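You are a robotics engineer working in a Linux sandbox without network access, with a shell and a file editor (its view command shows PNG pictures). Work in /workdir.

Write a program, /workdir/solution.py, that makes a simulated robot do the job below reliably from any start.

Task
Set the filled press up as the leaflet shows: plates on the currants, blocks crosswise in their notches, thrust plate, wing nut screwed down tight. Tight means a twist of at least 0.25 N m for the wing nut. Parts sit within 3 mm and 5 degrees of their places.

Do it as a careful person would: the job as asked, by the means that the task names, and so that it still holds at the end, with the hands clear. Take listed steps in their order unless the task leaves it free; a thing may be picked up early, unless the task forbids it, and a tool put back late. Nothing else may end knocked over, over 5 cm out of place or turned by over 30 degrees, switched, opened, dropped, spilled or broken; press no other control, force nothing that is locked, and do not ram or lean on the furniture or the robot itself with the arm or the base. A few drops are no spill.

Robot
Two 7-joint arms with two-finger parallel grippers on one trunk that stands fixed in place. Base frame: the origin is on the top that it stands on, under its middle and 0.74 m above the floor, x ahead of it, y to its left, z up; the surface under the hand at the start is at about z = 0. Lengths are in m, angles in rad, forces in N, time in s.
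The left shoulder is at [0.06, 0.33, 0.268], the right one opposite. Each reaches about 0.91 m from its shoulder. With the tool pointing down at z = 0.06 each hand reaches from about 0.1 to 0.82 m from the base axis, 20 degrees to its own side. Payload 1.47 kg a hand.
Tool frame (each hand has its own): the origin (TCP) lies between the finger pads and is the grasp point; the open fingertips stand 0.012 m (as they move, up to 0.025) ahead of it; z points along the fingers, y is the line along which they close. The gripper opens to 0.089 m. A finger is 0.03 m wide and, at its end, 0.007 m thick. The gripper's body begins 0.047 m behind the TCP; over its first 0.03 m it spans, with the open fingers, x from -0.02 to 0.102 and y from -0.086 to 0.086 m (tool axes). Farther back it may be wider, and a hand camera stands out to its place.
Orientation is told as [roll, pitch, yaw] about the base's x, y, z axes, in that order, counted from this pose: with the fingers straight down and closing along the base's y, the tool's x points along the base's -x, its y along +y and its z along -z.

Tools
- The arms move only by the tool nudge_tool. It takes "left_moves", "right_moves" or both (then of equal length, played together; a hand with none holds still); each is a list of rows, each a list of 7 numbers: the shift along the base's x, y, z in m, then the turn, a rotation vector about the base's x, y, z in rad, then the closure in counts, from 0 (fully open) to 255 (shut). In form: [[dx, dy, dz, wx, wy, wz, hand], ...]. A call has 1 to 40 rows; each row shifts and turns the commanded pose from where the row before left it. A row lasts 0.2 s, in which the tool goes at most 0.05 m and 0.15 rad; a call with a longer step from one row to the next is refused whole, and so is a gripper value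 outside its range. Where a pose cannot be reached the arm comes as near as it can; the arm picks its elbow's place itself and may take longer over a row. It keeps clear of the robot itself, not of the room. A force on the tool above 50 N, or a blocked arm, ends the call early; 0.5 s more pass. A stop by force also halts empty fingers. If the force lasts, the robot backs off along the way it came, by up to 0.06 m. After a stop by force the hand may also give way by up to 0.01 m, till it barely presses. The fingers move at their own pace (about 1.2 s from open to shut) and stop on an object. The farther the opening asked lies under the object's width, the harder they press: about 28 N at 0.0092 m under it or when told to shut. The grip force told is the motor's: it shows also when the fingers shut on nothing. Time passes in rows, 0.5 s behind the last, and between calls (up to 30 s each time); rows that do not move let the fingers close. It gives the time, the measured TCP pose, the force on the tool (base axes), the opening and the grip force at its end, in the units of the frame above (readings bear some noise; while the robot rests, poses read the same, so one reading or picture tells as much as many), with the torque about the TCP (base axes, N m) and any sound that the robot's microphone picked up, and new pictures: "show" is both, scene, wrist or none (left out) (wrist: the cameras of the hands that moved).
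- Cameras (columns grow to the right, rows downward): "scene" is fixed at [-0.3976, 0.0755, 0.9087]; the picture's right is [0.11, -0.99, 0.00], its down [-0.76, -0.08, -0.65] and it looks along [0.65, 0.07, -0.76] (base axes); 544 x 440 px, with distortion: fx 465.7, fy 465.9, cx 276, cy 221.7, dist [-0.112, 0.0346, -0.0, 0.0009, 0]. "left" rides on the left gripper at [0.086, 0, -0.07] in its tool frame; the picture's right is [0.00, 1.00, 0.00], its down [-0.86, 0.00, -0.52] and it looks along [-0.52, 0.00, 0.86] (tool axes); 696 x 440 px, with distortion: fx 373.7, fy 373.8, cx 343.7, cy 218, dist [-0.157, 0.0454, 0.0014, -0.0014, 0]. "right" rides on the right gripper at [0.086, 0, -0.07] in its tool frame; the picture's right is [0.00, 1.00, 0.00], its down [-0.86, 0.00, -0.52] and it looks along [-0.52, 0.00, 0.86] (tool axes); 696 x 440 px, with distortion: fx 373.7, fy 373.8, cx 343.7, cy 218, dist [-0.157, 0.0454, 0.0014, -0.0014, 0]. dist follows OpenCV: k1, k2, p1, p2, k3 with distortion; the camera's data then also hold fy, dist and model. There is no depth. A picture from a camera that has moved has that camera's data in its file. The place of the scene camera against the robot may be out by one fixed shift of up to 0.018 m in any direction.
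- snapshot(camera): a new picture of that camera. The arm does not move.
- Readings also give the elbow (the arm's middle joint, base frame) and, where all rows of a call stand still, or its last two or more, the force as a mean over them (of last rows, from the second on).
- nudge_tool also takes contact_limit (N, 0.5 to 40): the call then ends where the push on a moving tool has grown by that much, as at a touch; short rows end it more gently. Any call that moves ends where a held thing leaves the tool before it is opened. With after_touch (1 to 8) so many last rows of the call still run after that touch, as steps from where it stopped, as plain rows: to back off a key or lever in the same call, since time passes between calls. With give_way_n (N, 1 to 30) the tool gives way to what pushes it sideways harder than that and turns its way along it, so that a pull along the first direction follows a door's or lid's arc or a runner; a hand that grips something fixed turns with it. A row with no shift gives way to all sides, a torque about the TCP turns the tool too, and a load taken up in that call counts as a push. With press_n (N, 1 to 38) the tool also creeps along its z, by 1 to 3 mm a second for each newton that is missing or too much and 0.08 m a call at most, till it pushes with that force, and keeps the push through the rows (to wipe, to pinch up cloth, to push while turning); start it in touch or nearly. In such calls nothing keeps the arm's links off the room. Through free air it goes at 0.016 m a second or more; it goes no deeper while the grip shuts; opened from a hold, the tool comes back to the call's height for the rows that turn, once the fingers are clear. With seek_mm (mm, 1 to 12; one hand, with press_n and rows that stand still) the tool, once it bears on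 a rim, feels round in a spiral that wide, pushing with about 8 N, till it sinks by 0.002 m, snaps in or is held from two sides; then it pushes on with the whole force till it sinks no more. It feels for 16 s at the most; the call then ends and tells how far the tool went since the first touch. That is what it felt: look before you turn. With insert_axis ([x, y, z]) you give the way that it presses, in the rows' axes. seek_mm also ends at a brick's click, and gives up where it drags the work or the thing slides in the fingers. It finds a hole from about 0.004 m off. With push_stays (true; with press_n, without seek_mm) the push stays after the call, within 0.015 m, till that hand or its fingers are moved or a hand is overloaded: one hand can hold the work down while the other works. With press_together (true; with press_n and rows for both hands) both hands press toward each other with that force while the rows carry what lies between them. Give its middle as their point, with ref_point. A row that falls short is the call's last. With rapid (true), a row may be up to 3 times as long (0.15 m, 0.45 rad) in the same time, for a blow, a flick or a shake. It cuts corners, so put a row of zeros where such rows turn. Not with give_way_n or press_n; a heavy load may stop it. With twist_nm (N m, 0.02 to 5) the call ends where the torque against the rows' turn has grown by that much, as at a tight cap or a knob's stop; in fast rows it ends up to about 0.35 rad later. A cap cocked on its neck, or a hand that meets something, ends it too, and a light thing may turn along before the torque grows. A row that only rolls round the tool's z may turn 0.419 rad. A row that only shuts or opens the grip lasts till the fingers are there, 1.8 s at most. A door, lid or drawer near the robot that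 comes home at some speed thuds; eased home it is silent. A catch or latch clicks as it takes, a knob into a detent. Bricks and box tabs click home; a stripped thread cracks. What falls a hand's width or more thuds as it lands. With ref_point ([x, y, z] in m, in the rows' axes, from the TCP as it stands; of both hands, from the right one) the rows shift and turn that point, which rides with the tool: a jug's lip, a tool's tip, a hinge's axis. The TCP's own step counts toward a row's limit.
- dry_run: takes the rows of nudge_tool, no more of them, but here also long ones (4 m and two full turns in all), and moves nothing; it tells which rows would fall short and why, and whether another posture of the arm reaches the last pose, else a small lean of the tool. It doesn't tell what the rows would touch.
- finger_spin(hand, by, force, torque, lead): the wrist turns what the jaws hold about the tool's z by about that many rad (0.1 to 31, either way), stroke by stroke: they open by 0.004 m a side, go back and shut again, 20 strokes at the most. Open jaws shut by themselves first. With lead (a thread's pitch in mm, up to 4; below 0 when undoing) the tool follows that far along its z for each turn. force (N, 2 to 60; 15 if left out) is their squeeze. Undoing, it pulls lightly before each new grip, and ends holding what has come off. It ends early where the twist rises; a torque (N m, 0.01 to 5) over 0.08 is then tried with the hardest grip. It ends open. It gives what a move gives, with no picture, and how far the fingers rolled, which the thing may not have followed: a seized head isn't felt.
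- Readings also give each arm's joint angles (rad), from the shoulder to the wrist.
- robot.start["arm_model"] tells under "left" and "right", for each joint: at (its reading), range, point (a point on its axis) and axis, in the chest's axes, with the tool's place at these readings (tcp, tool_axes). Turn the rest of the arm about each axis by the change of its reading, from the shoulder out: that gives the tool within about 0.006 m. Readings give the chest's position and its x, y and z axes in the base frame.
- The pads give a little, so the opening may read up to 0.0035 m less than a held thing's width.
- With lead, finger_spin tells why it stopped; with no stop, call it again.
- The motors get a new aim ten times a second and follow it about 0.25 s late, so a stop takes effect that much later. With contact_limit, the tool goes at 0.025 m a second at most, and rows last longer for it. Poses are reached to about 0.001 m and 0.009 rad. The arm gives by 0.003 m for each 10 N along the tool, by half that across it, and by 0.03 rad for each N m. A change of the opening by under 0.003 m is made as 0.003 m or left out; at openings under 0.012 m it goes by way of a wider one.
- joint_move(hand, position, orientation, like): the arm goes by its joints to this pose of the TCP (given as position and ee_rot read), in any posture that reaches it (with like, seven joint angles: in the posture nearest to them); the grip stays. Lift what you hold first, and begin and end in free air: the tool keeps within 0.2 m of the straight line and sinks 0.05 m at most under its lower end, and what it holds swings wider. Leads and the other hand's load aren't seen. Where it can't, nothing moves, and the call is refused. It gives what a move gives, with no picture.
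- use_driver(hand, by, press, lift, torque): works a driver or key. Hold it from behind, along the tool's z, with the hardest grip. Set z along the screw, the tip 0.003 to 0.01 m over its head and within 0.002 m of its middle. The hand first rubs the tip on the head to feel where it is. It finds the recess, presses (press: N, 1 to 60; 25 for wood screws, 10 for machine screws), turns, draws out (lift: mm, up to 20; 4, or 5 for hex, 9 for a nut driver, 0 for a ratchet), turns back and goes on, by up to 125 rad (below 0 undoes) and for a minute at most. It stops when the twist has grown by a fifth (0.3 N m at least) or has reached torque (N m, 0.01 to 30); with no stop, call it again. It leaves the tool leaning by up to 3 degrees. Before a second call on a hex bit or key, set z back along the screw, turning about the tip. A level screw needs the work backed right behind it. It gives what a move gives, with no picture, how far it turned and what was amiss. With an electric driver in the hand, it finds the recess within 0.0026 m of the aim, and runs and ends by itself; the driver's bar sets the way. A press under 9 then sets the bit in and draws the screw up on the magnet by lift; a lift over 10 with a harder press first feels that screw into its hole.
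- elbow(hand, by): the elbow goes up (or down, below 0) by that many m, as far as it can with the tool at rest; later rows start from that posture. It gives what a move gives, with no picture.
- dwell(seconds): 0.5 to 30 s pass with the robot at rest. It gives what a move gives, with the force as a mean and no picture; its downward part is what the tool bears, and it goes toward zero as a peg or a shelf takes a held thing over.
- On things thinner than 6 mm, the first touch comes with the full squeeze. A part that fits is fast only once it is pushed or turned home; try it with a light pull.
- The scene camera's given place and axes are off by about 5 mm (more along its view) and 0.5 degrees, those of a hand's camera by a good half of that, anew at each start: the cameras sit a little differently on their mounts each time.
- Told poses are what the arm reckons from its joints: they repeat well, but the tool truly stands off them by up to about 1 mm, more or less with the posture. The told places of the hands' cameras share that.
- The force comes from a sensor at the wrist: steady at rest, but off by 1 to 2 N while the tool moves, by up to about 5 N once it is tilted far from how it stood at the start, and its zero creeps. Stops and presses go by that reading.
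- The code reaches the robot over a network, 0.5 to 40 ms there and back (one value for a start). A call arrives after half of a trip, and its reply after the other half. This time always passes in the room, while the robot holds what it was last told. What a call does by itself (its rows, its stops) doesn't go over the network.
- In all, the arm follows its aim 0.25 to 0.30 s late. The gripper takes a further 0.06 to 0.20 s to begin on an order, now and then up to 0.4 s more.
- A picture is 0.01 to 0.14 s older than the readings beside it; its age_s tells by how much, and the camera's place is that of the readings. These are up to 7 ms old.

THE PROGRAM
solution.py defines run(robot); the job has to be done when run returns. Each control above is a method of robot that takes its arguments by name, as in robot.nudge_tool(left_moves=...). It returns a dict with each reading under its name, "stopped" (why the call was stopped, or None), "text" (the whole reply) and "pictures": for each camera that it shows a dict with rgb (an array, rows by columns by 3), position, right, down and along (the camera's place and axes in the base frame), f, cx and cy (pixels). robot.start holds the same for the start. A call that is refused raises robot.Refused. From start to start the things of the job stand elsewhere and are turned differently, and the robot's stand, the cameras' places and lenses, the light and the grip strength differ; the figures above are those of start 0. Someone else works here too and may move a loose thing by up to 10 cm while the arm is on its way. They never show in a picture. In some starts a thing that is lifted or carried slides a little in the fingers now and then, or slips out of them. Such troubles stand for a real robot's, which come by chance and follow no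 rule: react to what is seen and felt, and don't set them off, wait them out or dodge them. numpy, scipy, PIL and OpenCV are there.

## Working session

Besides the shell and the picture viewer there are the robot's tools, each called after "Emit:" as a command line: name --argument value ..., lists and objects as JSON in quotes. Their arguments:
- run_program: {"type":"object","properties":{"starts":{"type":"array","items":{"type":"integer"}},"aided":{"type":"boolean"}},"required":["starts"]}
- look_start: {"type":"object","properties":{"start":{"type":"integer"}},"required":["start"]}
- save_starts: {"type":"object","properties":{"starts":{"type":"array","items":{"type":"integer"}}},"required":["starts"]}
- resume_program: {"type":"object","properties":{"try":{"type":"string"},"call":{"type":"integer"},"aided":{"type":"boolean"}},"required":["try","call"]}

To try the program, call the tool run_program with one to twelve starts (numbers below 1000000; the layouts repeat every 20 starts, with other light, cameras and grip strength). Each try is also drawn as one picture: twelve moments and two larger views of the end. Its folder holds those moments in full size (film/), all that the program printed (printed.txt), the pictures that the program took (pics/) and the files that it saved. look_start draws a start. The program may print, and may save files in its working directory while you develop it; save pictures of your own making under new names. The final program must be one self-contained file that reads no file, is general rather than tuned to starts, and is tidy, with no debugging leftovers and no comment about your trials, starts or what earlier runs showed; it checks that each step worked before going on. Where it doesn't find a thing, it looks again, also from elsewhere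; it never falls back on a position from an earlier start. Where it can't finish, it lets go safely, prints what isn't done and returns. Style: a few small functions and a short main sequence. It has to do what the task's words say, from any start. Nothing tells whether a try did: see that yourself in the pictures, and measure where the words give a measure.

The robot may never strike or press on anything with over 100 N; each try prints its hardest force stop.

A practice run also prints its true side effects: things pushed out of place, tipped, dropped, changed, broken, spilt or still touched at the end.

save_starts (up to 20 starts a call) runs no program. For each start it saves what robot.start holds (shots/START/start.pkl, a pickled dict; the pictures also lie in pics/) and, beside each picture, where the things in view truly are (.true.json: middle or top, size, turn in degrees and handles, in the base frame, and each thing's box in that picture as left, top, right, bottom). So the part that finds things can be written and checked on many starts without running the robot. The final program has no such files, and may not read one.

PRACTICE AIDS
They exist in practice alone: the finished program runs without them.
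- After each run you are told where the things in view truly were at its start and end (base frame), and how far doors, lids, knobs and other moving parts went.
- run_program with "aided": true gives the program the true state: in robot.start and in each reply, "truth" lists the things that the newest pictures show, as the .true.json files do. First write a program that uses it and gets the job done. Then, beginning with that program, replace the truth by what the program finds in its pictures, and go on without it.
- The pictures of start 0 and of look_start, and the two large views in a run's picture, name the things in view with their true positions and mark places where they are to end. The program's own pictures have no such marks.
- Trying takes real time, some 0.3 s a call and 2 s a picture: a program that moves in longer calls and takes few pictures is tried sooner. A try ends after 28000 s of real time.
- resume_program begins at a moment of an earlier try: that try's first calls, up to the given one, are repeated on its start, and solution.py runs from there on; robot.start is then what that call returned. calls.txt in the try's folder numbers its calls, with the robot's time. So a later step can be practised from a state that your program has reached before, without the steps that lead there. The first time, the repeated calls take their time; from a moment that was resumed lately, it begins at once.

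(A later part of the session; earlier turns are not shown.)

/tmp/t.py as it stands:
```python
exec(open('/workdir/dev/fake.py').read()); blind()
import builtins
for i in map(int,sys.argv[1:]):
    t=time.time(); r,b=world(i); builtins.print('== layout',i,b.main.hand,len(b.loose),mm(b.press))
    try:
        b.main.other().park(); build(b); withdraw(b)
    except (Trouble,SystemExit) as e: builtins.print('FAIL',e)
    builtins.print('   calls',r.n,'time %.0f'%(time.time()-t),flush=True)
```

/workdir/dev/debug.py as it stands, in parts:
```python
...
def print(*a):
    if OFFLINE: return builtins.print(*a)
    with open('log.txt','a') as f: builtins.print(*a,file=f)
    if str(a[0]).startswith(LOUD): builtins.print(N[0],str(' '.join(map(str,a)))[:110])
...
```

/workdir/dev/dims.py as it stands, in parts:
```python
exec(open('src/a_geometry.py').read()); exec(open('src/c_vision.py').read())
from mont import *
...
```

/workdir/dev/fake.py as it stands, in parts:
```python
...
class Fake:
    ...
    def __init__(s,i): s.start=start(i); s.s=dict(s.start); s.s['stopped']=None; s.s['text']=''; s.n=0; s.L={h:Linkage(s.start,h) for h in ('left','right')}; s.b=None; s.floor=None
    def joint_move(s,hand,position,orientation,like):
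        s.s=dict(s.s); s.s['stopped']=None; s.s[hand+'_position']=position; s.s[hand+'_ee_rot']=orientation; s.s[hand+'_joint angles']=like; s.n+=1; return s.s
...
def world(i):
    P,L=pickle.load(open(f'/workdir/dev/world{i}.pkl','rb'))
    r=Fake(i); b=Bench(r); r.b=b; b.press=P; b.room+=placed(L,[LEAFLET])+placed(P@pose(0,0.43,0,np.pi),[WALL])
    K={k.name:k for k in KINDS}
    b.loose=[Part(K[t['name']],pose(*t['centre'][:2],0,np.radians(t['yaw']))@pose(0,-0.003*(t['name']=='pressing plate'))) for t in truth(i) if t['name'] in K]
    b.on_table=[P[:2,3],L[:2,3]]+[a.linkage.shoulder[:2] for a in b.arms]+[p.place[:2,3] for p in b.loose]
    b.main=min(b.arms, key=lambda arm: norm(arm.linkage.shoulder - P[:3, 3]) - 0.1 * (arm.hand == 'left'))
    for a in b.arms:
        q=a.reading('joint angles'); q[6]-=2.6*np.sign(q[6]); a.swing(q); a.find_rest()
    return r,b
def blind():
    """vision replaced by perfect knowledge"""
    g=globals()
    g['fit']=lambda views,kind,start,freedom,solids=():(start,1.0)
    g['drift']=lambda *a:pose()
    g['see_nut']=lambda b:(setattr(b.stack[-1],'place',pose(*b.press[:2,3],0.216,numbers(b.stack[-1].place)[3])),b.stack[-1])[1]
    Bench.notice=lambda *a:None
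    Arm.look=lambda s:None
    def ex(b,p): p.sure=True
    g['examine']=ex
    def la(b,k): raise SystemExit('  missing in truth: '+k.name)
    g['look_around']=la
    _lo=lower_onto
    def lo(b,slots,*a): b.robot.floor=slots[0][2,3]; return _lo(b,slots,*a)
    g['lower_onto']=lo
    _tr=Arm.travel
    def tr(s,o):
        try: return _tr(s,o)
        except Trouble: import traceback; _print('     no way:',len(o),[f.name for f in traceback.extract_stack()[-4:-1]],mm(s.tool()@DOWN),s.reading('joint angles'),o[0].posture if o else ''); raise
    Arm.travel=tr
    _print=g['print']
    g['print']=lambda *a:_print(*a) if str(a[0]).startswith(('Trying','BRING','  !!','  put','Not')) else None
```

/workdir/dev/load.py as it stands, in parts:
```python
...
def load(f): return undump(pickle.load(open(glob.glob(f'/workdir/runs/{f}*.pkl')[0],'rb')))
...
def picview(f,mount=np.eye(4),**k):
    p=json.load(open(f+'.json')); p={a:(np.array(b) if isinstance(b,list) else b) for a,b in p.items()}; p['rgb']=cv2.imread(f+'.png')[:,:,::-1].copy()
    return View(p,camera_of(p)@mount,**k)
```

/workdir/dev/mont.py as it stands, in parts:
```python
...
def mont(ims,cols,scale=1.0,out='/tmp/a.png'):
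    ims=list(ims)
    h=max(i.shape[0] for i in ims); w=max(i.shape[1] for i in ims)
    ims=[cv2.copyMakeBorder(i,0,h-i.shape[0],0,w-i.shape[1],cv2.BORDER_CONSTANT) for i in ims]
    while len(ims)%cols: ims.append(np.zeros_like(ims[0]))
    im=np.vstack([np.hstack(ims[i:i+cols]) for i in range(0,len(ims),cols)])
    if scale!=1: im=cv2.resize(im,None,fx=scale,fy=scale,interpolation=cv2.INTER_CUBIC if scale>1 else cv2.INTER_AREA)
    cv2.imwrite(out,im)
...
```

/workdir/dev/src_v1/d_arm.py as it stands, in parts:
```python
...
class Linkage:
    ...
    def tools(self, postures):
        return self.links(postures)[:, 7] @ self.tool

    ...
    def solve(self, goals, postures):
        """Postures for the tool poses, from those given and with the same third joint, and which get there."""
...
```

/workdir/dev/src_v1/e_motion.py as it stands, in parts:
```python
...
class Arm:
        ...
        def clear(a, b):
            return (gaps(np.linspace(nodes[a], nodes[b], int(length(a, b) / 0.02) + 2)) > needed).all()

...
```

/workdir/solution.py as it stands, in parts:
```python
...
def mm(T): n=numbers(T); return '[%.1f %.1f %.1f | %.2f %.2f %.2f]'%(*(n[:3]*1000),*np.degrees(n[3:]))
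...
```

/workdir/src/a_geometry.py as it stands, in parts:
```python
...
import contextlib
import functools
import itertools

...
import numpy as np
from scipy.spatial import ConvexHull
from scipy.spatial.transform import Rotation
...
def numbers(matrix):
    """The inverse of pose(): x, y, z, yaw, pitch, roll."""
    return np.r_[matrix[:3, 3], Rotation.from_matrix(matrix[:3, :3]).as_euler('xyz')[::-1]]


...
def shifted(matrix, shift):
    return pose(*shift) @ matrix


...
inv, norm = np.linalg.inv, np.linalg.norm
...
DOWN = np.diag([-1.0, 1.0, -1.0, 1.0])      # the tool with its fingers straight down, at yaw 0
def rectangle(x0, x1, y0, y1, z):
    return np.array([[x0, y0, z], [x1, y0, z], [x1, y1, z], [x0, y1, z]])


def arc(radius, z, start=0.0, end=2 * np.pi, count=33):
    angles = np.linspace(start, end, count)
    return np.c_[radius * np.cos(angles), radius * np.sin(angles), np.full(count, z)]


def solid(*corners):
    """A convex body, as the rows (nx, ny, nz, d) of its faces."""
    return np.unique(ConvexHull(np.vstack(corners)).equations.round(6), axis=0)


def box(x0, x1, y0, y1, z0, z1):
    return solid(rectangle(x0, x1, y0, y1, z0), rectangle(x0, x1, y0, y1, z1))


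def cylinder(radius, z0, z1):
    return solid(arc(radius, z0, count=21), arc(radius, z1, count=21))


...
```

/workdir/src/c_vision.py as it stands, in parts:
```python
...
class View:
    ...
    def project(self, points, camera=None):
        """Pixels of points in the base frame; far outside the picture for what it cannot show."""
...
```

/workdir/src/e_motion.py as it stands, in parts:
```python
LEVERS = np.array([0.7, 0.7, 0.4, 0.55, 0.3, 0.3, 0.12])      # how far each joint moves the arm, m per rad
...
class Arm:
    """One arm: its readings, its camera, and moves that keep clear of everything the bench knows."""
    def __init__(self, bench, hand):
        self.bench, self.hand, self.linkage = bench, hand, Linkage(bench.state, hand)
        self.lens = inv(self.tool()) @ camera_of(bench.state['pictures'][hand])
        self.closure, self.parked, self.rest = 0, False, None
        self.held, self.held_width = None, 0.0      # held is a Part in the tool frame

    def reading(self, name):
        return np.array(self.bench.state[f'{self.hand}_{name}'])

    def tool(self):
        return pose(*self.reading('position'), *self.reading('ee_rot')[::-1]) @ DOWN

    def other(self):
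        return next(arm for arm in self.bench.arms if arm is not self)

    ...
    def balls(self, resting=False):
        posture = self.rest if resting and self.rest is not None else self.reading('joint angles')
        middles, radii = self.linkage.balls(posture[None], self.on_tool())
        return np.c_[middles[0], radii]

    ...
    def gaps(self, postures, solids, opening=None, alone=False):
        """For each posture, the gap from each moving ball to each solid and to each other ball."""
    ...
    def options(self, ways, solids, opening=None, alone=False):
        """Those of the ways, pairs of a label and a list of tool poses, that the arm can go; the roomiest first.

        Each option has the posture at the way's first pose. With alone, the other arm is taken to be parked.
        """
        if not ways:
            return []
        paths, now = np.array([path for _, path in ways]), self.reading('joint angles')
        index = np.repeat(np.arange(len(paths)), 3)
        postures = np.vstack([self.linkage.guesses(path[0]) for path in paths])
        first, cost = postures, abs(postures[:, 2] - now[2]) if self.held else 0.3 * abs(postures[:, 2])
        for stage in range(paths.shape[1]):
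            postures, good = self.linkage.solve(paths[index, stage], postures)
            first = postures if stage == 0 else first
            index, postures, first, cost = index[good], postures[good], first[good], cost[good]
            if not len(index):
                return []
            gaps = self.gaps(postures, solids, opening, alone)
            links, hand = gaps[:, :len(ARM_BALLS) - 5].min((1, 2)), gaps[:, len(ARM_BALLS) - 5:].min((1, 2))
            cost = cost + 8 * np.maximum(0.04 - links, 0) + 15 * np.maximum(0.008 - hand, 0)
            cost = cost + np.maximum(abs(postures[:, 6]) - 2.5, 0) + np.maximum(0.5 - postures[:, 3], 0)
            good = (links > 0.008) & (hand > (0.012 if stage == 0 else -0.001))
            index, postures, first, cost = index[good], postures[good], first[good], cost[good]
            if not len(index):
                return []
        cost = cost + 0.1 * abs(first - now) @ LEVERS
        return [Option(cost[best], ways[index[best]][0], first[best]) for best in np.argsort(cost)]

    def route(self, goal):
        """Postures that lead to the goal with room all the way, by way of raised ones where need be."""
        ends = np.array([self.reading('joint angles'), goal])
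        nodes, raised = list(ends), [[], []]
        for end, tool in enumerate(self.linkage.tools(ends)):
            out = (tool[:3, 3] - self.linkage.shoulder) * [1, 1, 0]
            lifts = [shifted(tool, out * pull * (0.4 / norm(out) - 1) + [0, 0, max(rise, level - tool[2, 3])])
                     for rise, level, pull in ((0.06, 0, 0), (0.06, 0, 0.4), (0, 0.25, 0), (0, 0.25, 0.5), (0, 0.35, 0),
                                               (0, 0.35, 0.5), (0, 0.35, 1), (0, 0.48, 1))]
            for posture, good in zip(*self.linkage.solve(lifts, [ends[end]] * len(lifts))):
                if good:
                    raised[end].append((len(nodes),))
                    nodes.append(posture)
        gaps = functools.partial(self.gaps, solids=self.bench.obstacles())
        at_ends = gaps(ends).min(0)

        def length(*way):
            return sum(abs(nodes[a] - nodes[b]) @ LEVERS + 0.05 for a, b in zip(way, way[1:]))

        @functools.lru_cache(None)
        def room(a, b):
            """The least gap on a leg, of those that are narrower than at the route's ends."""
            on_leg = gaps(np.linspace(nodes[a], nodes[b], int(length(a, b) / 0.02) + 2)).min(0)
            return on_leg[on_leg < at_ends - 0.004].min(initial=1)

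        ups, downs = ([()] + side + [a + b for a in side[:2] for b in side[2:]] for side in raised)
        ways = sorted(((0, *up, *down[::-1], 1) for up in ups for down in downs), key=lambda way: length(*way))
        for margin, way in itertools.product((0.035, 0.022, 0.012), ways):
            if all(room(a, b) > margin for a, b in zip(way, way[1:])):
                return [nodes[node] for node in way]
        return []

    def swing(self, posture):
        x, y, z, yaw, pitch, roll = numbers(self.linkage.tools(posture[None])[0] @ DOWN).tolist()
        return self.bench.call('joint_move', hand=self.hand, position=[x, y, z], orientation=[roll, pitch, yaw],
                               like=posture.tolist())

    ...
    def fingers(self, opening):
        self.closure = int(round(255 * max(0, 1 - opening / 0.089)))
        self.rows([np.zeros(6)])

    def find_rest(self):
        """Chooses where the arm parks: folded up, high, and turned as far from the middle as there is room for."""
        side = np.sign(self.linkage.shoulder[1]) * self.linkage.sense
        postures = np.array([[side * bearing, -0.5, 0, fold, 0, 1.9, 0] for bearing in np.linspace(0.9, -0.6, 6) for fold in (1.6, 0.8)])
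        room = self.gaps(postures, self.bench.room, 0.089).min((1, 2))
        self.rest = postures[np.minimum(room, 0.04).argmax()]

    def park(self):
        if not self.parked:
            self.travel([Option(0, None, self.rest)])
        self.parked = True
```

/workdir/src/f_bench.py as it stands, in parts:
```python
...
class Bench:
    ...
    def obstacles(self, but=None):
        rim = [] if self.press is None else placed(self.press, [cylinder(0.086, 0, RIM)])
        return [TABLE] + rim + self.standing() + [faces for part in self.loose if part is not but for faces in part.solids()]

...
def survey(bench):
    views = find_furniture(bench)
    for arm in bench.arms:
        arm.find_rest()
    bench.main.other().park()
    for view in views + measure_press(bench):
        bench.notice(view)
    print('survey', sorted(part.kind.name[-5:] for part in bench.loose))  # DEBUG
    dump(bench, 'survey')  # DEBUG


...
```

```bash
cd /workdir && python3 - <<'EOF'
p='src/e_motion.py'; s=open(p).read()
s=s.replace("        self.closure, self.parked, self.rest = 0, False, None\n","""        self.rest = np.array([0.9 * np.sign(self.linkage.shoulder[1]) * self.linkage.sense, -0.5, 0, 0.8, 0, 1.9, 0])
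        self.closure, self.parked = 0, False
""")
s=s.replace("posture = self.rest if resting and self.rest is not None else self.reading('joint angles')","posture = self.rest if resting else self.reading('joint angles')")
old=s[s.index("    def find_rest"):s.index("    def park")]
s=s.replace(old,'').replace("    def park(self):\n",'    def park(self):\n        """Folds the arm up over its own base, turned outward."""\n'); open(p,'w').write(s)
p='src/f_bench.py'; s=open(p).read()
s=s.replace('''    for arm in bench.arms:
        arm.find_rest()
''',''); open(p,'w').write(s)
p='dev/fake.py'; s=open(p).read()
s=s.replace("; a.find_rest()",""); open(p,'w').write(s)
EOF
cat > /tmp/all.sh <<'EOF'
export OMP_NUM_THREADS=1; (timeout 570 python3 $1 0 1 2 3 4 5 6 7 8 9 > /tmp/o1.txt 2>&1 &  timeout 570 python3 $1 10 11 12 13 14 15 16 17 18 19 > /tmp/o2.txt 2>&1; wait); cat /tmp/o1.txt /tmp/o2.txt | sed 's/ \[[0-9]*\]$//' | awk '/^==/{delete s} !s[$0]++' | cut -c1-200
EOF
bash /tmp/all.sh /tmp/t.py
```

```text
== layout 0 left 10 [350.0 220.0 0.0 | -135.00 0.00 0.00]
BRING left press block  [310.0 354.0 0.0 | -78.00 0.00 0.00]
  put aside [295.6 422.8 0.0 | -60.00 0.00 0.00] 1.00
BRING left press block  [141.0 192.0 0.0 | 133.00 0.00 0.00]
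  put aside [185.0 -65.8 0.0 | 180.00 0.00 0.00] 1.00
BRING left press block  [134.0 41.0 0.0 | 41.00 0.00 0.00]
  put aside [215.0 -13.8 0.0 | 60.00 -0.00 0.00] 1.00
BRING left press block  [53.0 -180.0 0.0 | 91.00 0.00 0.00]
  put aside [249.1 -156.7 0.0 | 120.00 -0.00 0.00] 1.00
   calls 237 time 31
== layout 1 left 10 [410.0 220.0 0.0 | -135.00 0.00 0.00]
BRING right press block  [280.0 273.0 0.0 | 99.00 0.00 0.00]
  put aside [261.5 71.5 0.0 | -60.00 0.00 0.00] 1.00
   calls 203 time 17
== layout 2 left 10 [415.0 220.0 0.0 | -135.00 0.00 0.00]
   calls 190 time 16
== layout 3 left 10 [415.0 215.0 0.0 | -135.00 0.00 0.00]
   calls 175 time 15
== layout 4 left 10 [450.0 -40.0 0.0 | 180.00 0.00 0.00]
BRING left press block  [130.0 31.0 0.0 | -168.00 0.00 0.00]
  put aside [189.2 -109.9 0.0 | 60.00 0.00 0.00] 1.00
BRING left press block  [98.0 -197.0 0.0 | 124.00 0.00 0.00]
  put aside [216.2 -175.0 0.0 | 120.00 0.00 0.00] 1.00
BRING left thrust plate  [801.0 79.0 0.0 | -169.00 0.00 0.00]
  put aside [710.8 29.9 0.0 | 120.00 0.00 0.00] 1.00
BRING right wing nut  [841.0 -153.0 0.0 | -3.00 0.00 0.00]
  put aside [660.0 -40.0 0.0 | -60.00 0.00 -0.00] 1.00
   calls 244 time 29
== layout 5 left 10 [415.0 220.0 0.0 | -135.00 0.00 0.00]
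BRING left press block  [215.0 315.0 0.0 | 69.00 0.00 0.00]
  put aside [266.5 368.5 0.0 | -120.00 0.00 0.00] 1.00
BRING left press block  [114.0 -175.0 0.0 | 58.00 0.00 0.00]
  put aside [220.0 -117.7 0.0 | -120.00 0.00 0.00] 1.00
   calls 197 time 14
== layout 6 left 10 [415.0 220.0 0.0 | -135.00 0.00 0.00]
   calls 177 time 12
== layout 7 left 10 [450.0 -40.0 0.0 | 180.00 0.00 0.00]
BRING left press block  [196.0 -320.0 0.0 | -113.00 0.00 0.00]
  put aside [631.9 65.0 0.0 | -60.00 0.00 0.00] 1.00
BRING left press block  [81.0 -106.0 0.0 | -70.00 0.00 0.00]
  put aside [189.2 -109.9 0.0 | 120.00 0.00 0.00] 1.00
BRING left thrust plate  [868.0 75.0 0.0 | -142.00 0.00 0.00]
  put aside [710.8 29.9 0.0 | 90.00 0.00 -0.00] 1.00
BRING right wing nut  [894.0 -99.0 0.0 | -178.00 0.00 0.00]
  put aside [660.0 -40.0 0.0 | 120.00 0.00 0.00] 1.00
   calls 240 time 26
== layout 8 left 10 [415.0 215.0 0.0 | -135.00 0.00 0.00]
Trying again: neither hand can take the press block as it lies.
FAIL the blocks from layer 3 up, the thrust plate and the wing nut are not in place
   calls 113 time 30
== layout 9 left 10 [415.0 225.0 0.0 | -135.00 0.00 0.00]
BRING left wing nut  [785.0 483.0 0.0 | 27.00 0.00 0.00]
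  put aside [580.0 510.8 0.0 | -60.00 0.00 0.00] 1.00
   calls 195 time 15
== layout 10 left 10 [415.0 220.0 0.0 | -135.00 0.00 0.00]
BRING left press block  [70.0 -117.0 0.0 | 83.00 0.00 0.00]
     no way: 6 ['take', 'bring_near', 'grasp'] [365.5 224.2 311.5 | 135.00 0.00 0.00] [ 1.1613 -0.6859 -0.6     2.2774 -0.3678  1.4658 -0.0705] [ 1.5486  0.0723  0.      2.2814  0.      0.7878 -0.1441
Trying again: the left arm finds no clear way.
FAIL the blocks from layer 3 up, the thrust plate and the wing nut are not in place
   calls 126 time 212
== layout 11 left 10 [345.0 150.0 0.0 | -135.00 0.00 0.00]
BRING left press block  [197.0 73.0 0.0 | 38.00 0.00 0.00]
  put aside [196.5 1.5 0.0 | 60.00 0.00 0.00] 1.00
   calls 185 time 13
== layout 12 left 10 [380.0 185.0 0.0 | -135.00 0.00 0.00]
BRING left press block  [161.0 -161.0 0.0 | -117.00 0.00 0.00]
  put aside [215.0 -100.8 0.0 | -120.00 0.00 0.00] 1.00
BRING left press block  [205.0 207.0 0.0 | 20.00 0.00 0.00]
  put aside [177.2 130.6 0.0 | 120.00 0.00 0.00] 1.00
   calls 200 time 17
== layout 13 left 10 [415.0 220.0 0.0 | -135.00 0.00 0.00]
   calls 175 time 10
== layout 14 left 10 [410.0 225.0 0.0 | -135.00 0.00 0.00]
BRING left press block  [34.0 -102.0 0.0 | 46.00 0.00 0.00]
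  put aside [245.0 -60.8 0.0 | 60.00 0.00 0.00] 1.00
   calls 183 time 13
== layout 15 left 10 [415.0 220.0 0.0 | -135.00 0.00 0.00]
BRING left press block  [119.0 -45.0 0.0 | -137.00 0.00 0.00]
  put aside [181.7 -13.3 0.0 | -120.00 0.00 0.00] 1.00
   calls 188 time 12
== layout 16 left 10 [350.0 220.0 0.0 | -135.00 0.00 0.00]
BRING left press block  [184.0 349.0 0.0 | -97.00 0.00 0.00]
  put aside [295.6 422.8 0.0 | -60.00 0.00 0.00] 1.00
BRING left press block  [89.0 -167.0 0.0 | 100.00 0.00 0.00]
  put aside [264.6 -98.8 0.0 | 120.00 -0.00 0.00] 1.00
BRING left press block  [107.0 190.0 0.0 | -18.00 0.00 0.00]
  put aside [215.0 -13.8 0.0 | 60.00 0.00 0.00] 1.00
   calls 222 time 21
== layout 17 left 10 [450.0 -35.0 0.0 | 180.00 0.00 0.00]
BRING right pressing plate  [689.3 -126.5 0.0 | -34.00 0.00 0.00]
  put aside [631.9 70.0 0.0 | -60.00 0.00 0.00] 1.00
BRING left press block  [128.0 6.0 0.0 | -137.00 0.00 0.00]
  put aside [180.0 -35.0 0.0 | 60.00 -0.00 -0.00] 1.00
Trying again: neither hand can take the press block as it lies.
FAIL the blocks from layer 3 up, the thrust plate and the wing nut are not in place
   calls 146 time 28
== layout 18 left 10 [450.0 -45.0 0.0 | 180.00 0.00 0.00]
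BRING left press block  [147.0 -181.0 0.0 | -82.00 0.00 0.00]
  put aside [216.2 -180.0 0.0 | 120.00 0.00 -0.00] 1.00
BRING left press block  [324.0 51.0 0.0 | -37.00 0.00 0.00]
  put aside [240.0 -45.0 0.0 | 120.00 0.00 -0.00] 1.00
BRING left wing nut  [780.0 -129.0 0.0 | -72.00 0.00 0.00]
  !! nudge short left [689.0 159.0 109.5 | 60.00 51.57 -0.00] [-0.0184  1.4175  0.      0.2937  0.7841  1.8791 -2.0379]
  put aside [631.9 60.0 0.0 | 60.00 0.00 -0.00] 1.00
   calls 221 time 27
```

```bash
cd /workdir && cat > /tmp/t2.py <<'EOF'
exec(open('/workdir/dev/fake.py').read())
C=[]
for f in sorted(glob.glob('/workdir/shots/*/pics/000_*.png'))+sorted(glob.glob('/workdir/runs/01[012]*/pics/*.png')):
    if 'true' in f or not os.path.exists(f[:-4]+'.json'): continue
    p=json.load(open(f[:-4]+'.json'))
    if 'position' not in p: continue
    v=picview(f[:-4]); q=v.project(np.array([[0,0,0.06]]))[0]; h,w=v.free.shape
    if 40<q[0]<w-40 and 40<q[1]<h-40: C.append((norm(v.camera[:3,3]-[0,0,0.06]),f,v,q))
C.sort(key=lambda c:c[0]); ims=[]
seen=[]
for d,f,v,q in C:
    if any(norm(v.camera[:3,3]-s)<0.08 for s in seen): continue
    seen.append(v.camera[:3,3]); print(f,round(d,2),v.camera[:3,3])
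    r=int(0.2*v.picture['f']/d); k=170/r
    im=cv2.warpAffine(v.picture['rgb'][:,:,::-1].copy(),np.float32([[k,0,170-k*q[0]],[0,k,170-k*q[1]]]),(340,340),flags=cv2.INTER_CUBIC)
    im=np.clip(255*(im/255.)**0.6,0,255).astype(np.uint8)
    for P,c in ((arc(0.055,0),(0,255,0)),(rectangle(-0.1,0.09,-0.04,0.04,0.115),(0,0,255))):
        cv2.polylines(im,[((v.project(P)-q)*k+170).astype(np.int32)],True,c,1)
    cv2.putText(im,f.split('/')[3],(3,14),0,0.5,(0,255,255)); ims.append(im)
    if len(ims)==16: break
mont(ims,4)
EOF
python3 /tmp/t2.py
```

```text
/workdir/runs/012_start2/pics/188_left.png 0.27 [ 0.1836 -0.1365  0.1973]
/workdir/runs/010_start11/pics/156_left.png 0.51 [0.4124 0.0368 0.3521]
/workdir/runs/012_start2/pics/005_right.png 0.53 [0.2956 0.1212 0.4828]
/workdir/runs/011_start31/pics/022_left.png 0.54 [0.4306 0.1405 0.3594]
/workdir/runs/011_start31/pics/019_left.png 0.56 [0.3844 0.0684 0.4591]
/workdir/runs/010_start11/pics/046_left.png 0.59 [0.4574 0.2155 0.3718]
/workdir/runs/011_start31/pics/024_left.png 0.6 [0.392  0.2168 0.4591]
/workdir/runs/011_start31/pics/010_right.png 0.62 [ 0.4567 -0.0433  0.4724]
/workdir/runs/010_start11/pics/010_right.png 0.65 [0.5361 0.006  0.4217]
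/workdir/runs/012_start2/pics/025_left.png 0.67 [0.4422 0.3019 0.4596]
/workdir/runs/011_start2/pics/002_left.png 0.75 [0.305  0.5478 0.4665]
/workdir/runs/012_start2/pics/007_left.png 0.77 [0.4018 0.5094 0.4659]
/workdir/shots/1/pics/000_scene.png 0.83 [-0.2381 -0.1252  0.8461]
/workdir/shots/0/pics/000_scene.png 0.94 [-0.3976  0.0755  0.9087]
/workdir/runs/011_start31/pics/000_scene.png 1.28 [0.6672 0.748  0.8635]
/workdir/shots/9/pics/000_scene.png 1.33 [0.5038 0.8721 0.9357]
```

View /tmp/a.png

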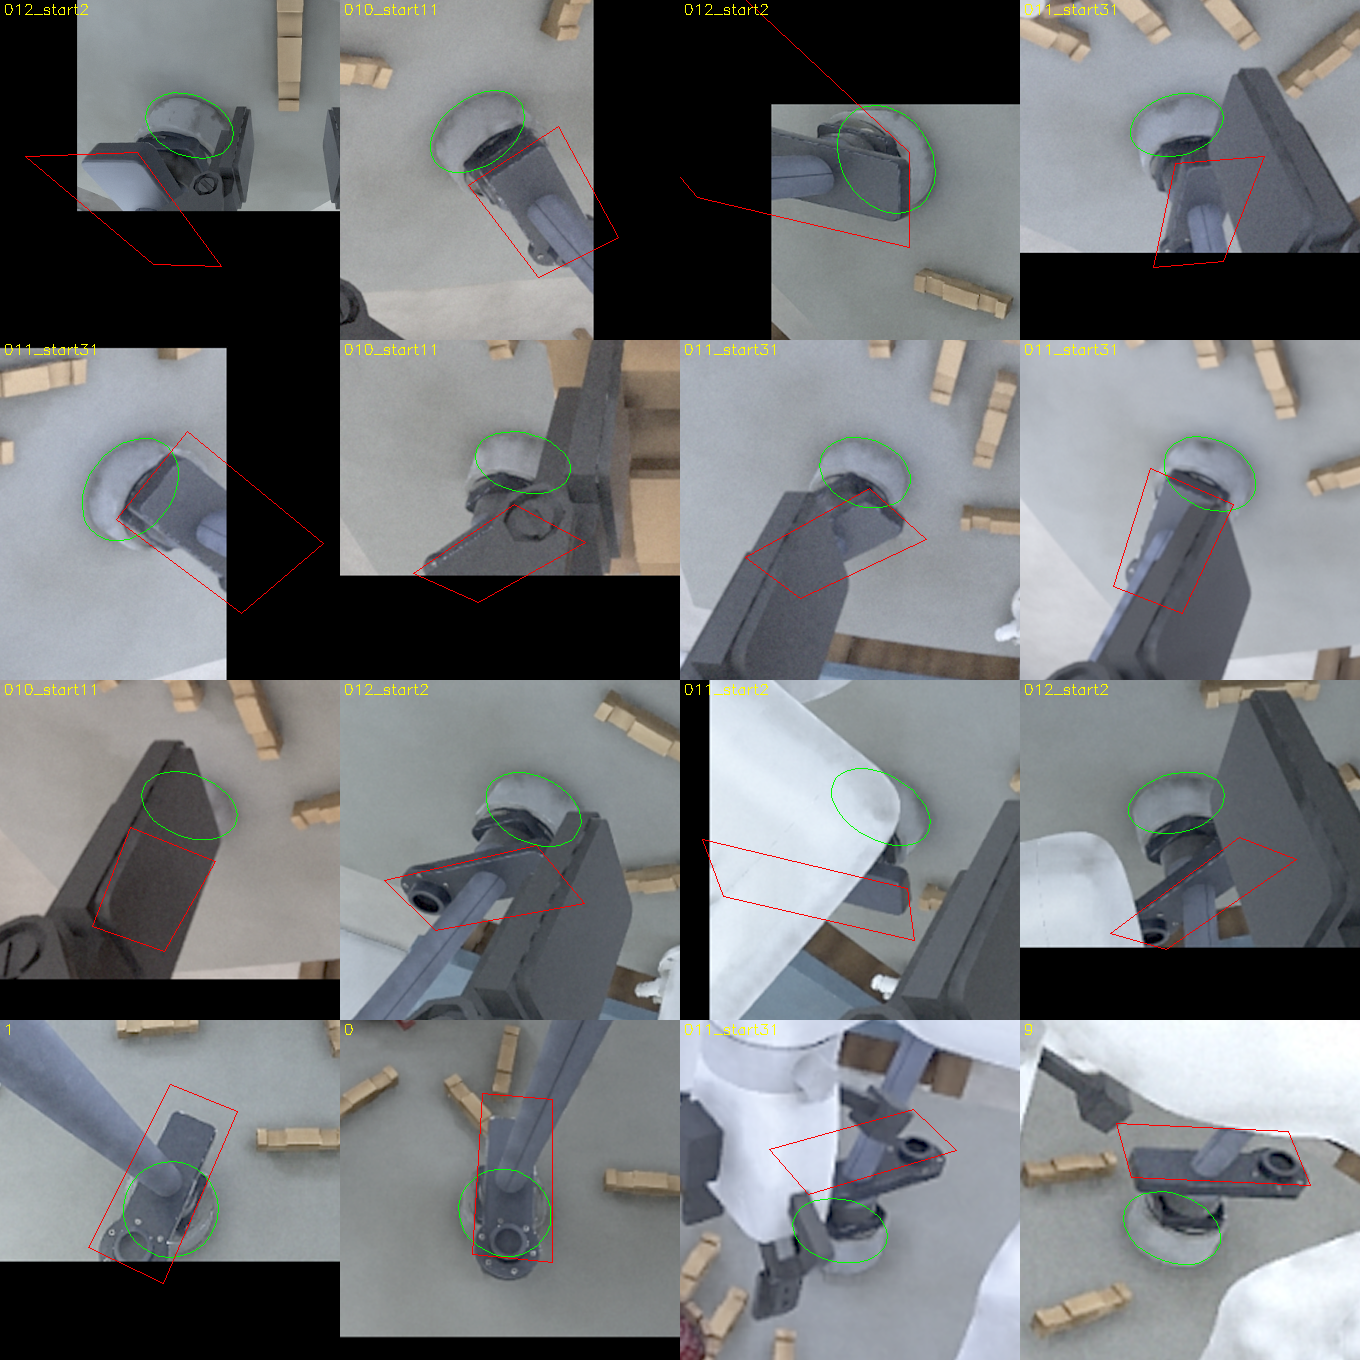

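```bash
cd /workdir && cat > /tmp/t2.py <<'EOF'
exec(open('/workdir/dev/fake.py').read())
from scipy.optimize import least_squares
F=['runs/012_start2/pics/188_left','runs/010_start11/pics/156_left','runs/012_start2/pics/005_right','runs/011_start31/pics/019_left','runs/012_start2/pics/025_left','shots/1/pics/000_scene','shots/0/pics/000_scene','shots/9/pics/000_scene','runs/011_start31/pics/000_scene']
ims=[]
for f in F:
    v=picview('/workdir/'+f); q=v.project(np.array([[0,0,0.09]]))[0]; d=norm(v.camera[:3,3]-[0,0,0.06])
    r=int(0.17*v.picture['f']/d); k=220/r
    im=cv2.warpAffine(v.picture['rgb'][:,:,::-1].copy(),np.float32([[k,0,220-k*q[0]],[0,k,220-k*q[1]]]),(440,440),flags=cv2.INTER_CUBIC)
    im=np.clip(255*(im/255.)**0.6,0,255).astype(np.uint8)
    for P,c in ((arc(0.052,0.04),(0,255,0)),(arc(0.04,0.085),(0,255,0)),(rectangle(-0.11,0.075,-0.028,0.028,0.105),(0,0,255)),(rectangle(-0.11,0.075,-0.028,0.028,0.085),(255,0,255)),(arc(0.022,0.105)+[-0.012,0,0],(255,255,0)),(arc(0.025,0.2)+[-0.034,0,0],(255,255,0)),(arc(0.025,0.3)+[-0.058,0,0],(255,255,0))):
        Q=v.project(P)
        if (Q>-900).all(): cv2.polylines(im,[((Q-q)*k+220).astype(np.int32)],True,c,1)
    ims.append(im)
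mont(ims,3)
EOF
python3 /tmp/t2.py
```

```text
(no output)
```

View /tmp/a.png

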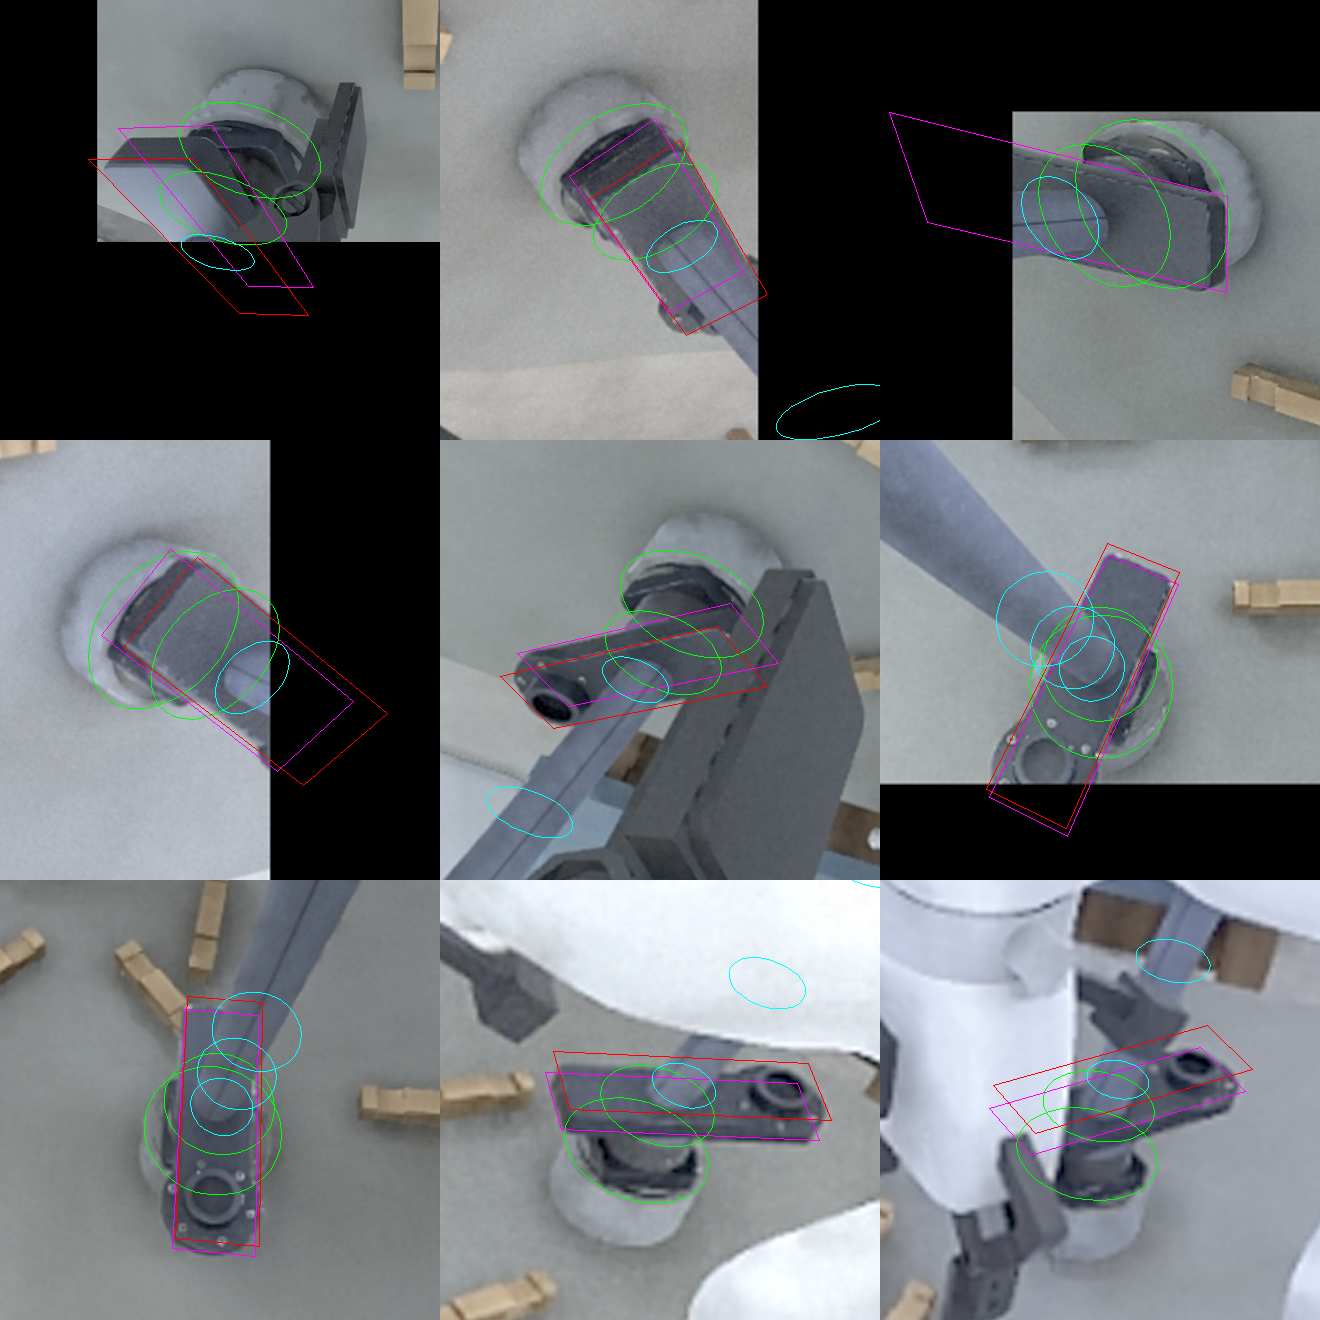

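```bash
cd /workdir && python3 - <<'EOF'
p='src/b_things.py'; s=open(p).read()
s=s[:s.index("MAST = ")]+'''MAST = [cylinder(0.053, 0, 0.06), box(-0.11, 0.076, -0.029, 0.029, 0.06, 0.105),        # the robot's camera post
        solid(arc(0.025, 0.1) + [-0.012, 0, 0], arc(0.04, 0.9) + [-0.2, 0, 0])]
'''
open(p,'w').write(s)
p='src/e_motion.py'; s=open(p).read()
old=s[s.index("            out = (tool[:3, 3]"):s.index("            for posture, good in zip(*self.linkage.solve(lifts")]
new='''            out = (tool[:3, 3] - self.linkage.shoulder) * [1, 1, 0]
            lifts = [shifted(tool, out * pull * (0.4 / norm(out) - 1) + [ahead, 0, max(0.06, level - tool[2, 3])])
                     for level, pull, ahead in ((0, 0, 0), (0, 0.4, 0), (0, 0, 0.1), (0.25, 0, 0), (0.25, 0.5, 0), (0.35, 0, 0),
                                                (0.35, 0.5, 0), (0.35, 1, 0), (0.35, 0, 0.2), (0.48, 1, 0))]
'''
s=s.replace(old,new).replace("for a in side[:2] for b in side[2:]","for a in side[:3] for b in side[3:]")
open(p,'w').write(s)
EOF
export OMP_NUM_THREADS=1; (timeout 570 python3 /tmp/t.py 8 10 0 > /tmp/o1.txt 2>&1 &  timeout 570 python3 /tmp/t.py 17 19 4 > /tmp/o2.txt 2>&1; wait); cat /tmp/o1.txt /tmp/o2.txt | sed 's/ \[[0-9]*\]$//' | awk '/^==/{delete s} !s[$0]++' | cut -c1-200
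```

```text
== layout 8 left 10 [415.0 215.0 0.0 | -135.00 0.00 0.00]
BRING right press block  [82.0 59.0 0.0 | 112.00 0.00 0.00]
  put aside [266.5 66.5 0.0 | -60.00 0.00 0.00] 1.00
   calls 197 time 18
== layout 10 left 10 [415.0 220.0 0.0 | -135.00 0.00 0.00]
     no way: 3 ['fill', 'take', 'grasp'] [464.5 224.2 297.5 | 45.00 0.00 0.00] [ 0.2557 -0.2062  0.      2.0602  0.0001  1.2876 -2.1003] [ 1.5486  0.064   0.      2.2767  0.      0.8009 -0.1441]
Trying again: the left arm finds no clear way.
FAIL the blocks from layer 2 up, the thrust plate and the wing nut are not in place
   calls 94 time 202
== layout 0 left 10 [350.0 220.0 0.0 | -135.00 0.00 0.00]
BRING left press block  [310.0 354.0 0.0 | -78.00 0.00 0.00]
  put aside [295.6 422.8 0.0 | -60.00 0.00 0.00] 1.00
BRING left press block  [141.0 192.0 0.0 | 133.00 0.00 0.00]
  put aside [201.5 71.5 0.0 | 120.00 0.00 -0.00] 1.00
BRING left press block  [53.0 -180.0 0.0 | 91.00 0.00 0.00]
  put aside [249.1 -156.7 0.0 | 120.00 -0.00 0.00] 1.00
   calls 214 time 24
== layout 17 left 10 [450.0 -35.0 0.0 | 180.00 0.00 0.00]
BRING right pressing plate  [689.3 -126.5 0.0 | -34.00 0.00 0.00]
  put aside [631.9 70.0 0.0 | -60.00 0.00 0.00] 1.00
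BRING left press block  [128.0 6.0 0.0 | -137.00 0.00 0.00]
  put aside [180.0 -35.0 0.0 | -120.00 0.00 0.00] 1.00
Trying again: neither hand can take the press block as it lies.
FAIL the blocks from layer 3 up, the thrust plate and the wing nut are not in place
   calls 146 time 28
== layout 19 left 10 [380.0 255.0 0.0 | -135.00 0.00 0.00]
BRING left pressing plate  [526.4 304.5 0.0 | -148.00 0.00 0.00]
  put aside [561.9 360.0 0.0 | -120.00 0.00 0.00] 1.00
BRING left press block  [168.0 258.0 0.0 | -41.00 0.00 0.00]
  put aside [146.2 120.0 0.0 | 180.00 0.00 0.00] 1.00
BRING left press block  [214.0 299.0 0.0 | 124.00 0.00 0.00]
     no way: 377 ['take', 'bring_near', 'put_aside'] [227.0 307.8 65.6 | -56.00 0.00 -17.19] [-0.5336 -0.668   0.6     3.0287  0.5817  1.0608  1.6909] [ 0.384  -0.4821  0.6     2.8616  0.4039  0.7293 
Trying again: the left arm finds no clear way.
     no way: 377 ['build', 'attempt', 'put_aside'] [227.0 307.8 65.6 | -56.00 0.00 -17.19] [-0.5336 -0.668   0.6     3.0287  0.5817  1.0608  1.6909] [ 0.384  -0.4821  0.6     2.8616  0.4039  0.7293  1
FAIL the blocks from layer 3 up, the thrust plate and the wing nut are not in place
   calls 152 time 342
== layout 4 left 10 [450.0 -40.0 0.0 | 180.00 0.00 0.00]
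BRING left press block  [130.0 31.0 0.0 | -168.00 0.00 0.00]
  put aside [189.2 29.9 0.0 | 180.00 0.00 0.00] 1.00
BRING left press block  [98.0 -197.0 0.0 | 124.00 0.00 0.00]
  put aside [216.2 -175.0 0.0 | 120.00 0.00 0.00] 1.00
BRING left thrust plate  [801.0 79.0 0.0 | -169.00 0.00 0.00]
  put aside [710.8 29.9 0.0 | 120.00 0.00 0.00] 1.00
BRING right wing nut  [841.0 -153.0 0.0 | -3.00 0.00 0.00]
  put aside [660.0 -40.0 0.0 | -60.00 0.00 -0.00] 1.00
   calls 243 time 63
```

```bash
cd /workdir && cat > /tmp/t2.py <<'EOF'
exec(open('/workdir/dev/fake.py').read()); blind()
import builtins; P=builtins.print
def names(b,arm): 
    return ['own%d'%i for i in range(9)]+['oth%d'%i for i in range(len(arm.other().balls()))]+['sol%d'%i for i in range(len(b.obstacles()))]
def show(b,arm,q0,q1):
    Q=np.linspace(q0,q1,12); g=arm.gaps(Q,b.obstacles()); e=g[[0,-1]].min(0); nm=names(b,arm)
    for q,x in zip(Q,g):
        y=np.where(x<e-0.004,x,1); i,j=np.unravel_index(y.argmin(),y.shape); i2,j2=np.unravel_index(x.argmin(),x.shape); P('   ',q.round(2),'%.3f'%y.min(),i+5,nm[j],'| %.3f'%x.min(),i2+5,nm[j2])
r,b=world(10); a=b.main; b.main.other().park(); q=np.array([ 1.5486,0.064,0.,2.2767,0.,0.8009,-0.1441]); a.swing(np.array([ 0.2557,-0.2062,0.,2.0602,0.0001,1.2876,-2.1003])); a.fingers(0.05)
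P(mm(a.linkage.tools(q[None])[0]@DOWN)); show(b,a,q,q+[-0.4,-0.2,0,0,0,0,0])
P(a.linkage.range)
r,b=world(17); P([(p.kind.name[-5:],(p.place[:2,3]*1000).round(),round(np.degrees(numbers(p.place)[3]))) for p in b.loose])
EOF
python3 /tmp/t2.py
```

```text
[70.0 -117.0 127.5 | 83.00 -0.00 -0.00]
    [ 1.55  0.06  0.    2.28  0.    0.8  -0.14] 1.000 5 own0 | 0.021 40 oth5
    [ 1.51  0.05  0.    2.28  0.    0.8  -0.14] 0.007 40 oth5 | 0.007 40 oth5
    [ 1.48  0.03  0.    2.28  0.    0.8  -0.14] -0.004 40 oth5 | -0.004 40 oth5
    [ 1.44  0.01  0.    2.28  0.    0.8  -0.14] -0.009 40 oth5 | -0.009 40 oth5
    [ 1.4  -0.01  0.    2.28  0.    0.8  -0.14] -0.009 40 oth5 | -0.009 40 oth5
    [ 1.37 -0.03  0.    2.28  0.    0.8  -0.14] -0.002 40 oth5 | -0.002 40 oth5
    [ 1.33 -0.05  0.    2.28  0.    0.8  -0.14] 0.010 40 oth5 | 0.010 40 oth5
    [ 1.29 -0.06  0.    2.28  0.    0.8  -0.14] 0.077 29 oth6 | 0.025 40 oth5
    [ 1.26 -0.08  0.    2.28  0.    0.8  -0.14] 0.087 28 oth5 | 0.043 40 oth5
    [ 1.22 -0.1   0.    2.28  0.    0.8  -0.14] 0.093 28 oth5 | 0.062 40 oth5
    [ 1.18 -0.12  0.    2.28  0.    0.8  -0.14] 0.101 28 oth5 | 0.081 40 oth5
    [ 1.15 -0.14  0.    2.28  0.    0.8  -0.14] 1.000 5 own0 | 0.102 40 oth5
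[[-2.9343  2.9343]
 [-1.9046  1.9395]
 [-2.9343  2.9343]
 [ 0.03    3.109 ]
 [-2.9343  2.9343]
 [-1.5381  2.9867]
 [-2.9343  2.9343]]
[('plate', array([562., 106.]), -38), ('plate', array([ 689., -126.]), -34), ('block', array([318., 117.]), 41), ('block', array([247., -60.]), 89), ('block', array([320.,  -2.]), -114), ('block', array([ 250., -189.]), -135), ('block', array([128.,   6.]), -137), ('block', array([ 114., -131.]), 129), ('plate', array([804.,  37.]), 14), ('g nut', array([678., -21.]), -1)]
```

```bash
cd /workdir && python3 - <<'EOF'
p='src/e_motion.py'; s=open(p).read()
old=s[s.index("    def route"):s.index("    def swing")]
new='''    def stopovers(self, end):
        """Postures near one end of a route: with the tool raised, and some at random."""
        tool = self.linkage.tools(end[None])[0]
        out = (tool[:3, 3] - self.linkage.shoulder) * [1, 1, 0]
        lifts = [shifted(tool, out * pull * (0.4 / norm(out) - 1) + [0, 0, max(0.06, level - tool[2, 3])])
                 for level, pull in itertools.product((0, 0.25, 0.35, 0.48), (0, 0.5, 1))]
        raised, good = self.linkage.solve(lifts, [end] * len(lifts))
        nudges = np.random.default_rng(0).normal(size=(40, 7)) * [1, 1, 0, 1, 0.3, 1, 2] * np.linspace(0.04, 0.4, 40)[:, None]
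        return np.vstack([raised[good], np.clip(end + nudges, *self.linkage.range.T)])

    def route(self, goal):
        """Postures that lead to the goal with room all the way; none if there is no such way."""
        ends = np.array([self.reading('joint angles'), goal])
        nodes, solids = np.vstack([ends, *map(self.stopovers, ends)]), self.bench.obstacles()
        at_ends = self.gaps(ends, solids).min(0)

        def penalties(postures):
            gaps = self.gaps(postures, solids)
            room = np.where(gaps < at_ends - 0.004, gaps, 1).min((1, 2))
            return np.where(room > 0.012, 30 * np.maximum(0.04 - room, 0), np.inf)

        lengths, penalty = abs(nodes[:, None] - nodes) @ LEVERS + 0.1, penalties(nodes)
        costs, checked = lengths + np.maximum.outer(penalty, penalty), set()
        while len(checked) < 300:
            total, towards = dijkstra(costs, indices=1, return_predecessors=True)
            if np.isinf(total[0]):
                break
            way = [0]
            while way[-1] != 1:
                way.append(towards[way[-1]])
            legs = set(zip(way, way[1:])) - checked
            if not legs:
                return list(nodes[way])
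            for a, b in legs:
                costs[a, b] = costs[b, a] = lengths[a, b] + penalties(np.linspace(nodes[a], nodes[b], int(lengths[a, b] / 0.02))).max()
            checked |= legs
        return []

'''
s=s.replace(old,new)
s=s.replace("cost = cost + 8 * np.maximum(0.04 - links, 0) + 15 * np.maximum(0.008 - hand, 0)","cost = cost + 8 * np.maximum(0.04 - links, 0) + 15 * np.maximum((0.008 if stage else 0.03) - hand, 0)")
open(p,'w').write(s)
p='src/a_geometry.py'; s=open(p).read()
s=s.replace("import functools\n","").replace("from scipy.spatial import ConvexHull","from scipy.sparse.csgraph import dijkstra\nfrom scipy.spatial import ConvexHull"); open(p,'w').write(s)
p='dev/fake.py'; s=open(p).read()
s=s.replace("    Arm.travel=tr\n","""    Arm.travel=tr
    _ro=Arm.route; g['ROUTES']=[]
    def ro(s,goal): t=time.time(); w=_ro(s,goal); ROUTES.append((time.time()-t,len(w))); return w
    Arm.route=ro
    _bn=bring_near
    def bn(b,parts):
        try: return _bn(b,parts)
        except Trouble as e:
            if 'neither' in str(e): raise SystemExit('neither '+mm(parts[0].place))
            raise
    g['bring_near']=bn
"""); open(p,'w').write(s)
p='/tmp/t.py'; s=open(p).read()
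s=s.replace("'time %.0f'%(time.time()-t),","'time %.0f'%(time.time()-t),'routes',np.percentile(ROUTES,[50,90,100],axis=0).T.round(1).tolist(),ROUTES.clear() or '',"); open(p,'w').write(s)
EOF
export OMP_NUM_THREADS=1; (timeout 570 python3 /tmp/t.py 8 10 0 > /tmp/o1.txt 2>&1 &  timeout 570 python3 /tmp/t.py 17 19 4 > /tmp/o2.txt 2>&1; wait); cat /tmp/o1.txt /tmp/o2.txt | sed 's/ \[[0-9]*\]$//' | awk '/^==/{delete s} !s[$0]++' | cut -c1-200
```

```text
== layout 8 left 10 [415.0 215.0 0.0 | -135.00 0.00 0.00]
BRING right press block  [82.0 59.0 0.0 | 112.00 0.00 0.00]
  put aside [266.5 66.5 0.0 | -60.00 0.00 0.00] 1.00
   calls 196 time 44 routes [[0.6, 3.0, 12.6], [3.0, 4.0, 5.0]] 
== layout 10 left 10 [415.0 220.0 0.0 | -135.00 0.00 0.00]
     no way: 6 ['fill', 'lo', 'lower_onto'] [261.3 233.3 72.5 | 11.00 0.00 0.00] [ 0.8826 -0.6981 -0.6     3.0609 -0.551   0.7659 -2.1327] [ 0.921  -0.5272 -0.6     2.2436 -0.295   1.3553 -0.3333]
Trying again: the left arm finds no clear way.
  put aside [181.2 85.0 0.0 | 60.00 0.00 0.00] 1.00
BRING left wing nut  [755.0 578.0 0.0 | 39.00 0.00 0.00]
  put aside [690.8 495.8 0.0 | -120.00 0.00 0.00] 1.00
   calls 203 time 147 routes [[0.5, 18.0, 25.7], [3.0, 4.0, 4.0]] 
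== layout 0 left 10 [350.0 220.0 0.0 | -135.00 0.00 0.00]
BRING left press block  [310.0 354.0 0.0 | -78.00 0.00 0.00]
  put aside [350.0 430.0 0.0 | 120.00 -0.00 0.00] 1.00
BRING left press block  [141.0 192.0 0.0 | 133.00 0.00 0.00]
  put aside [201.5 71.5 0.0 | 180.00 0.00 0.00] 1.00
BRING left press block  [53.0 -180.0 0.0 | 91.00 0.00 0.00]
  put aside [249.1 -156.7 0.0 | 120.00 -0.00 0.00] 1.00
   calls 216 time 24 routes [[0.3, 1.5, 1.8], [3.0, 4.0, 5.0]] 
```

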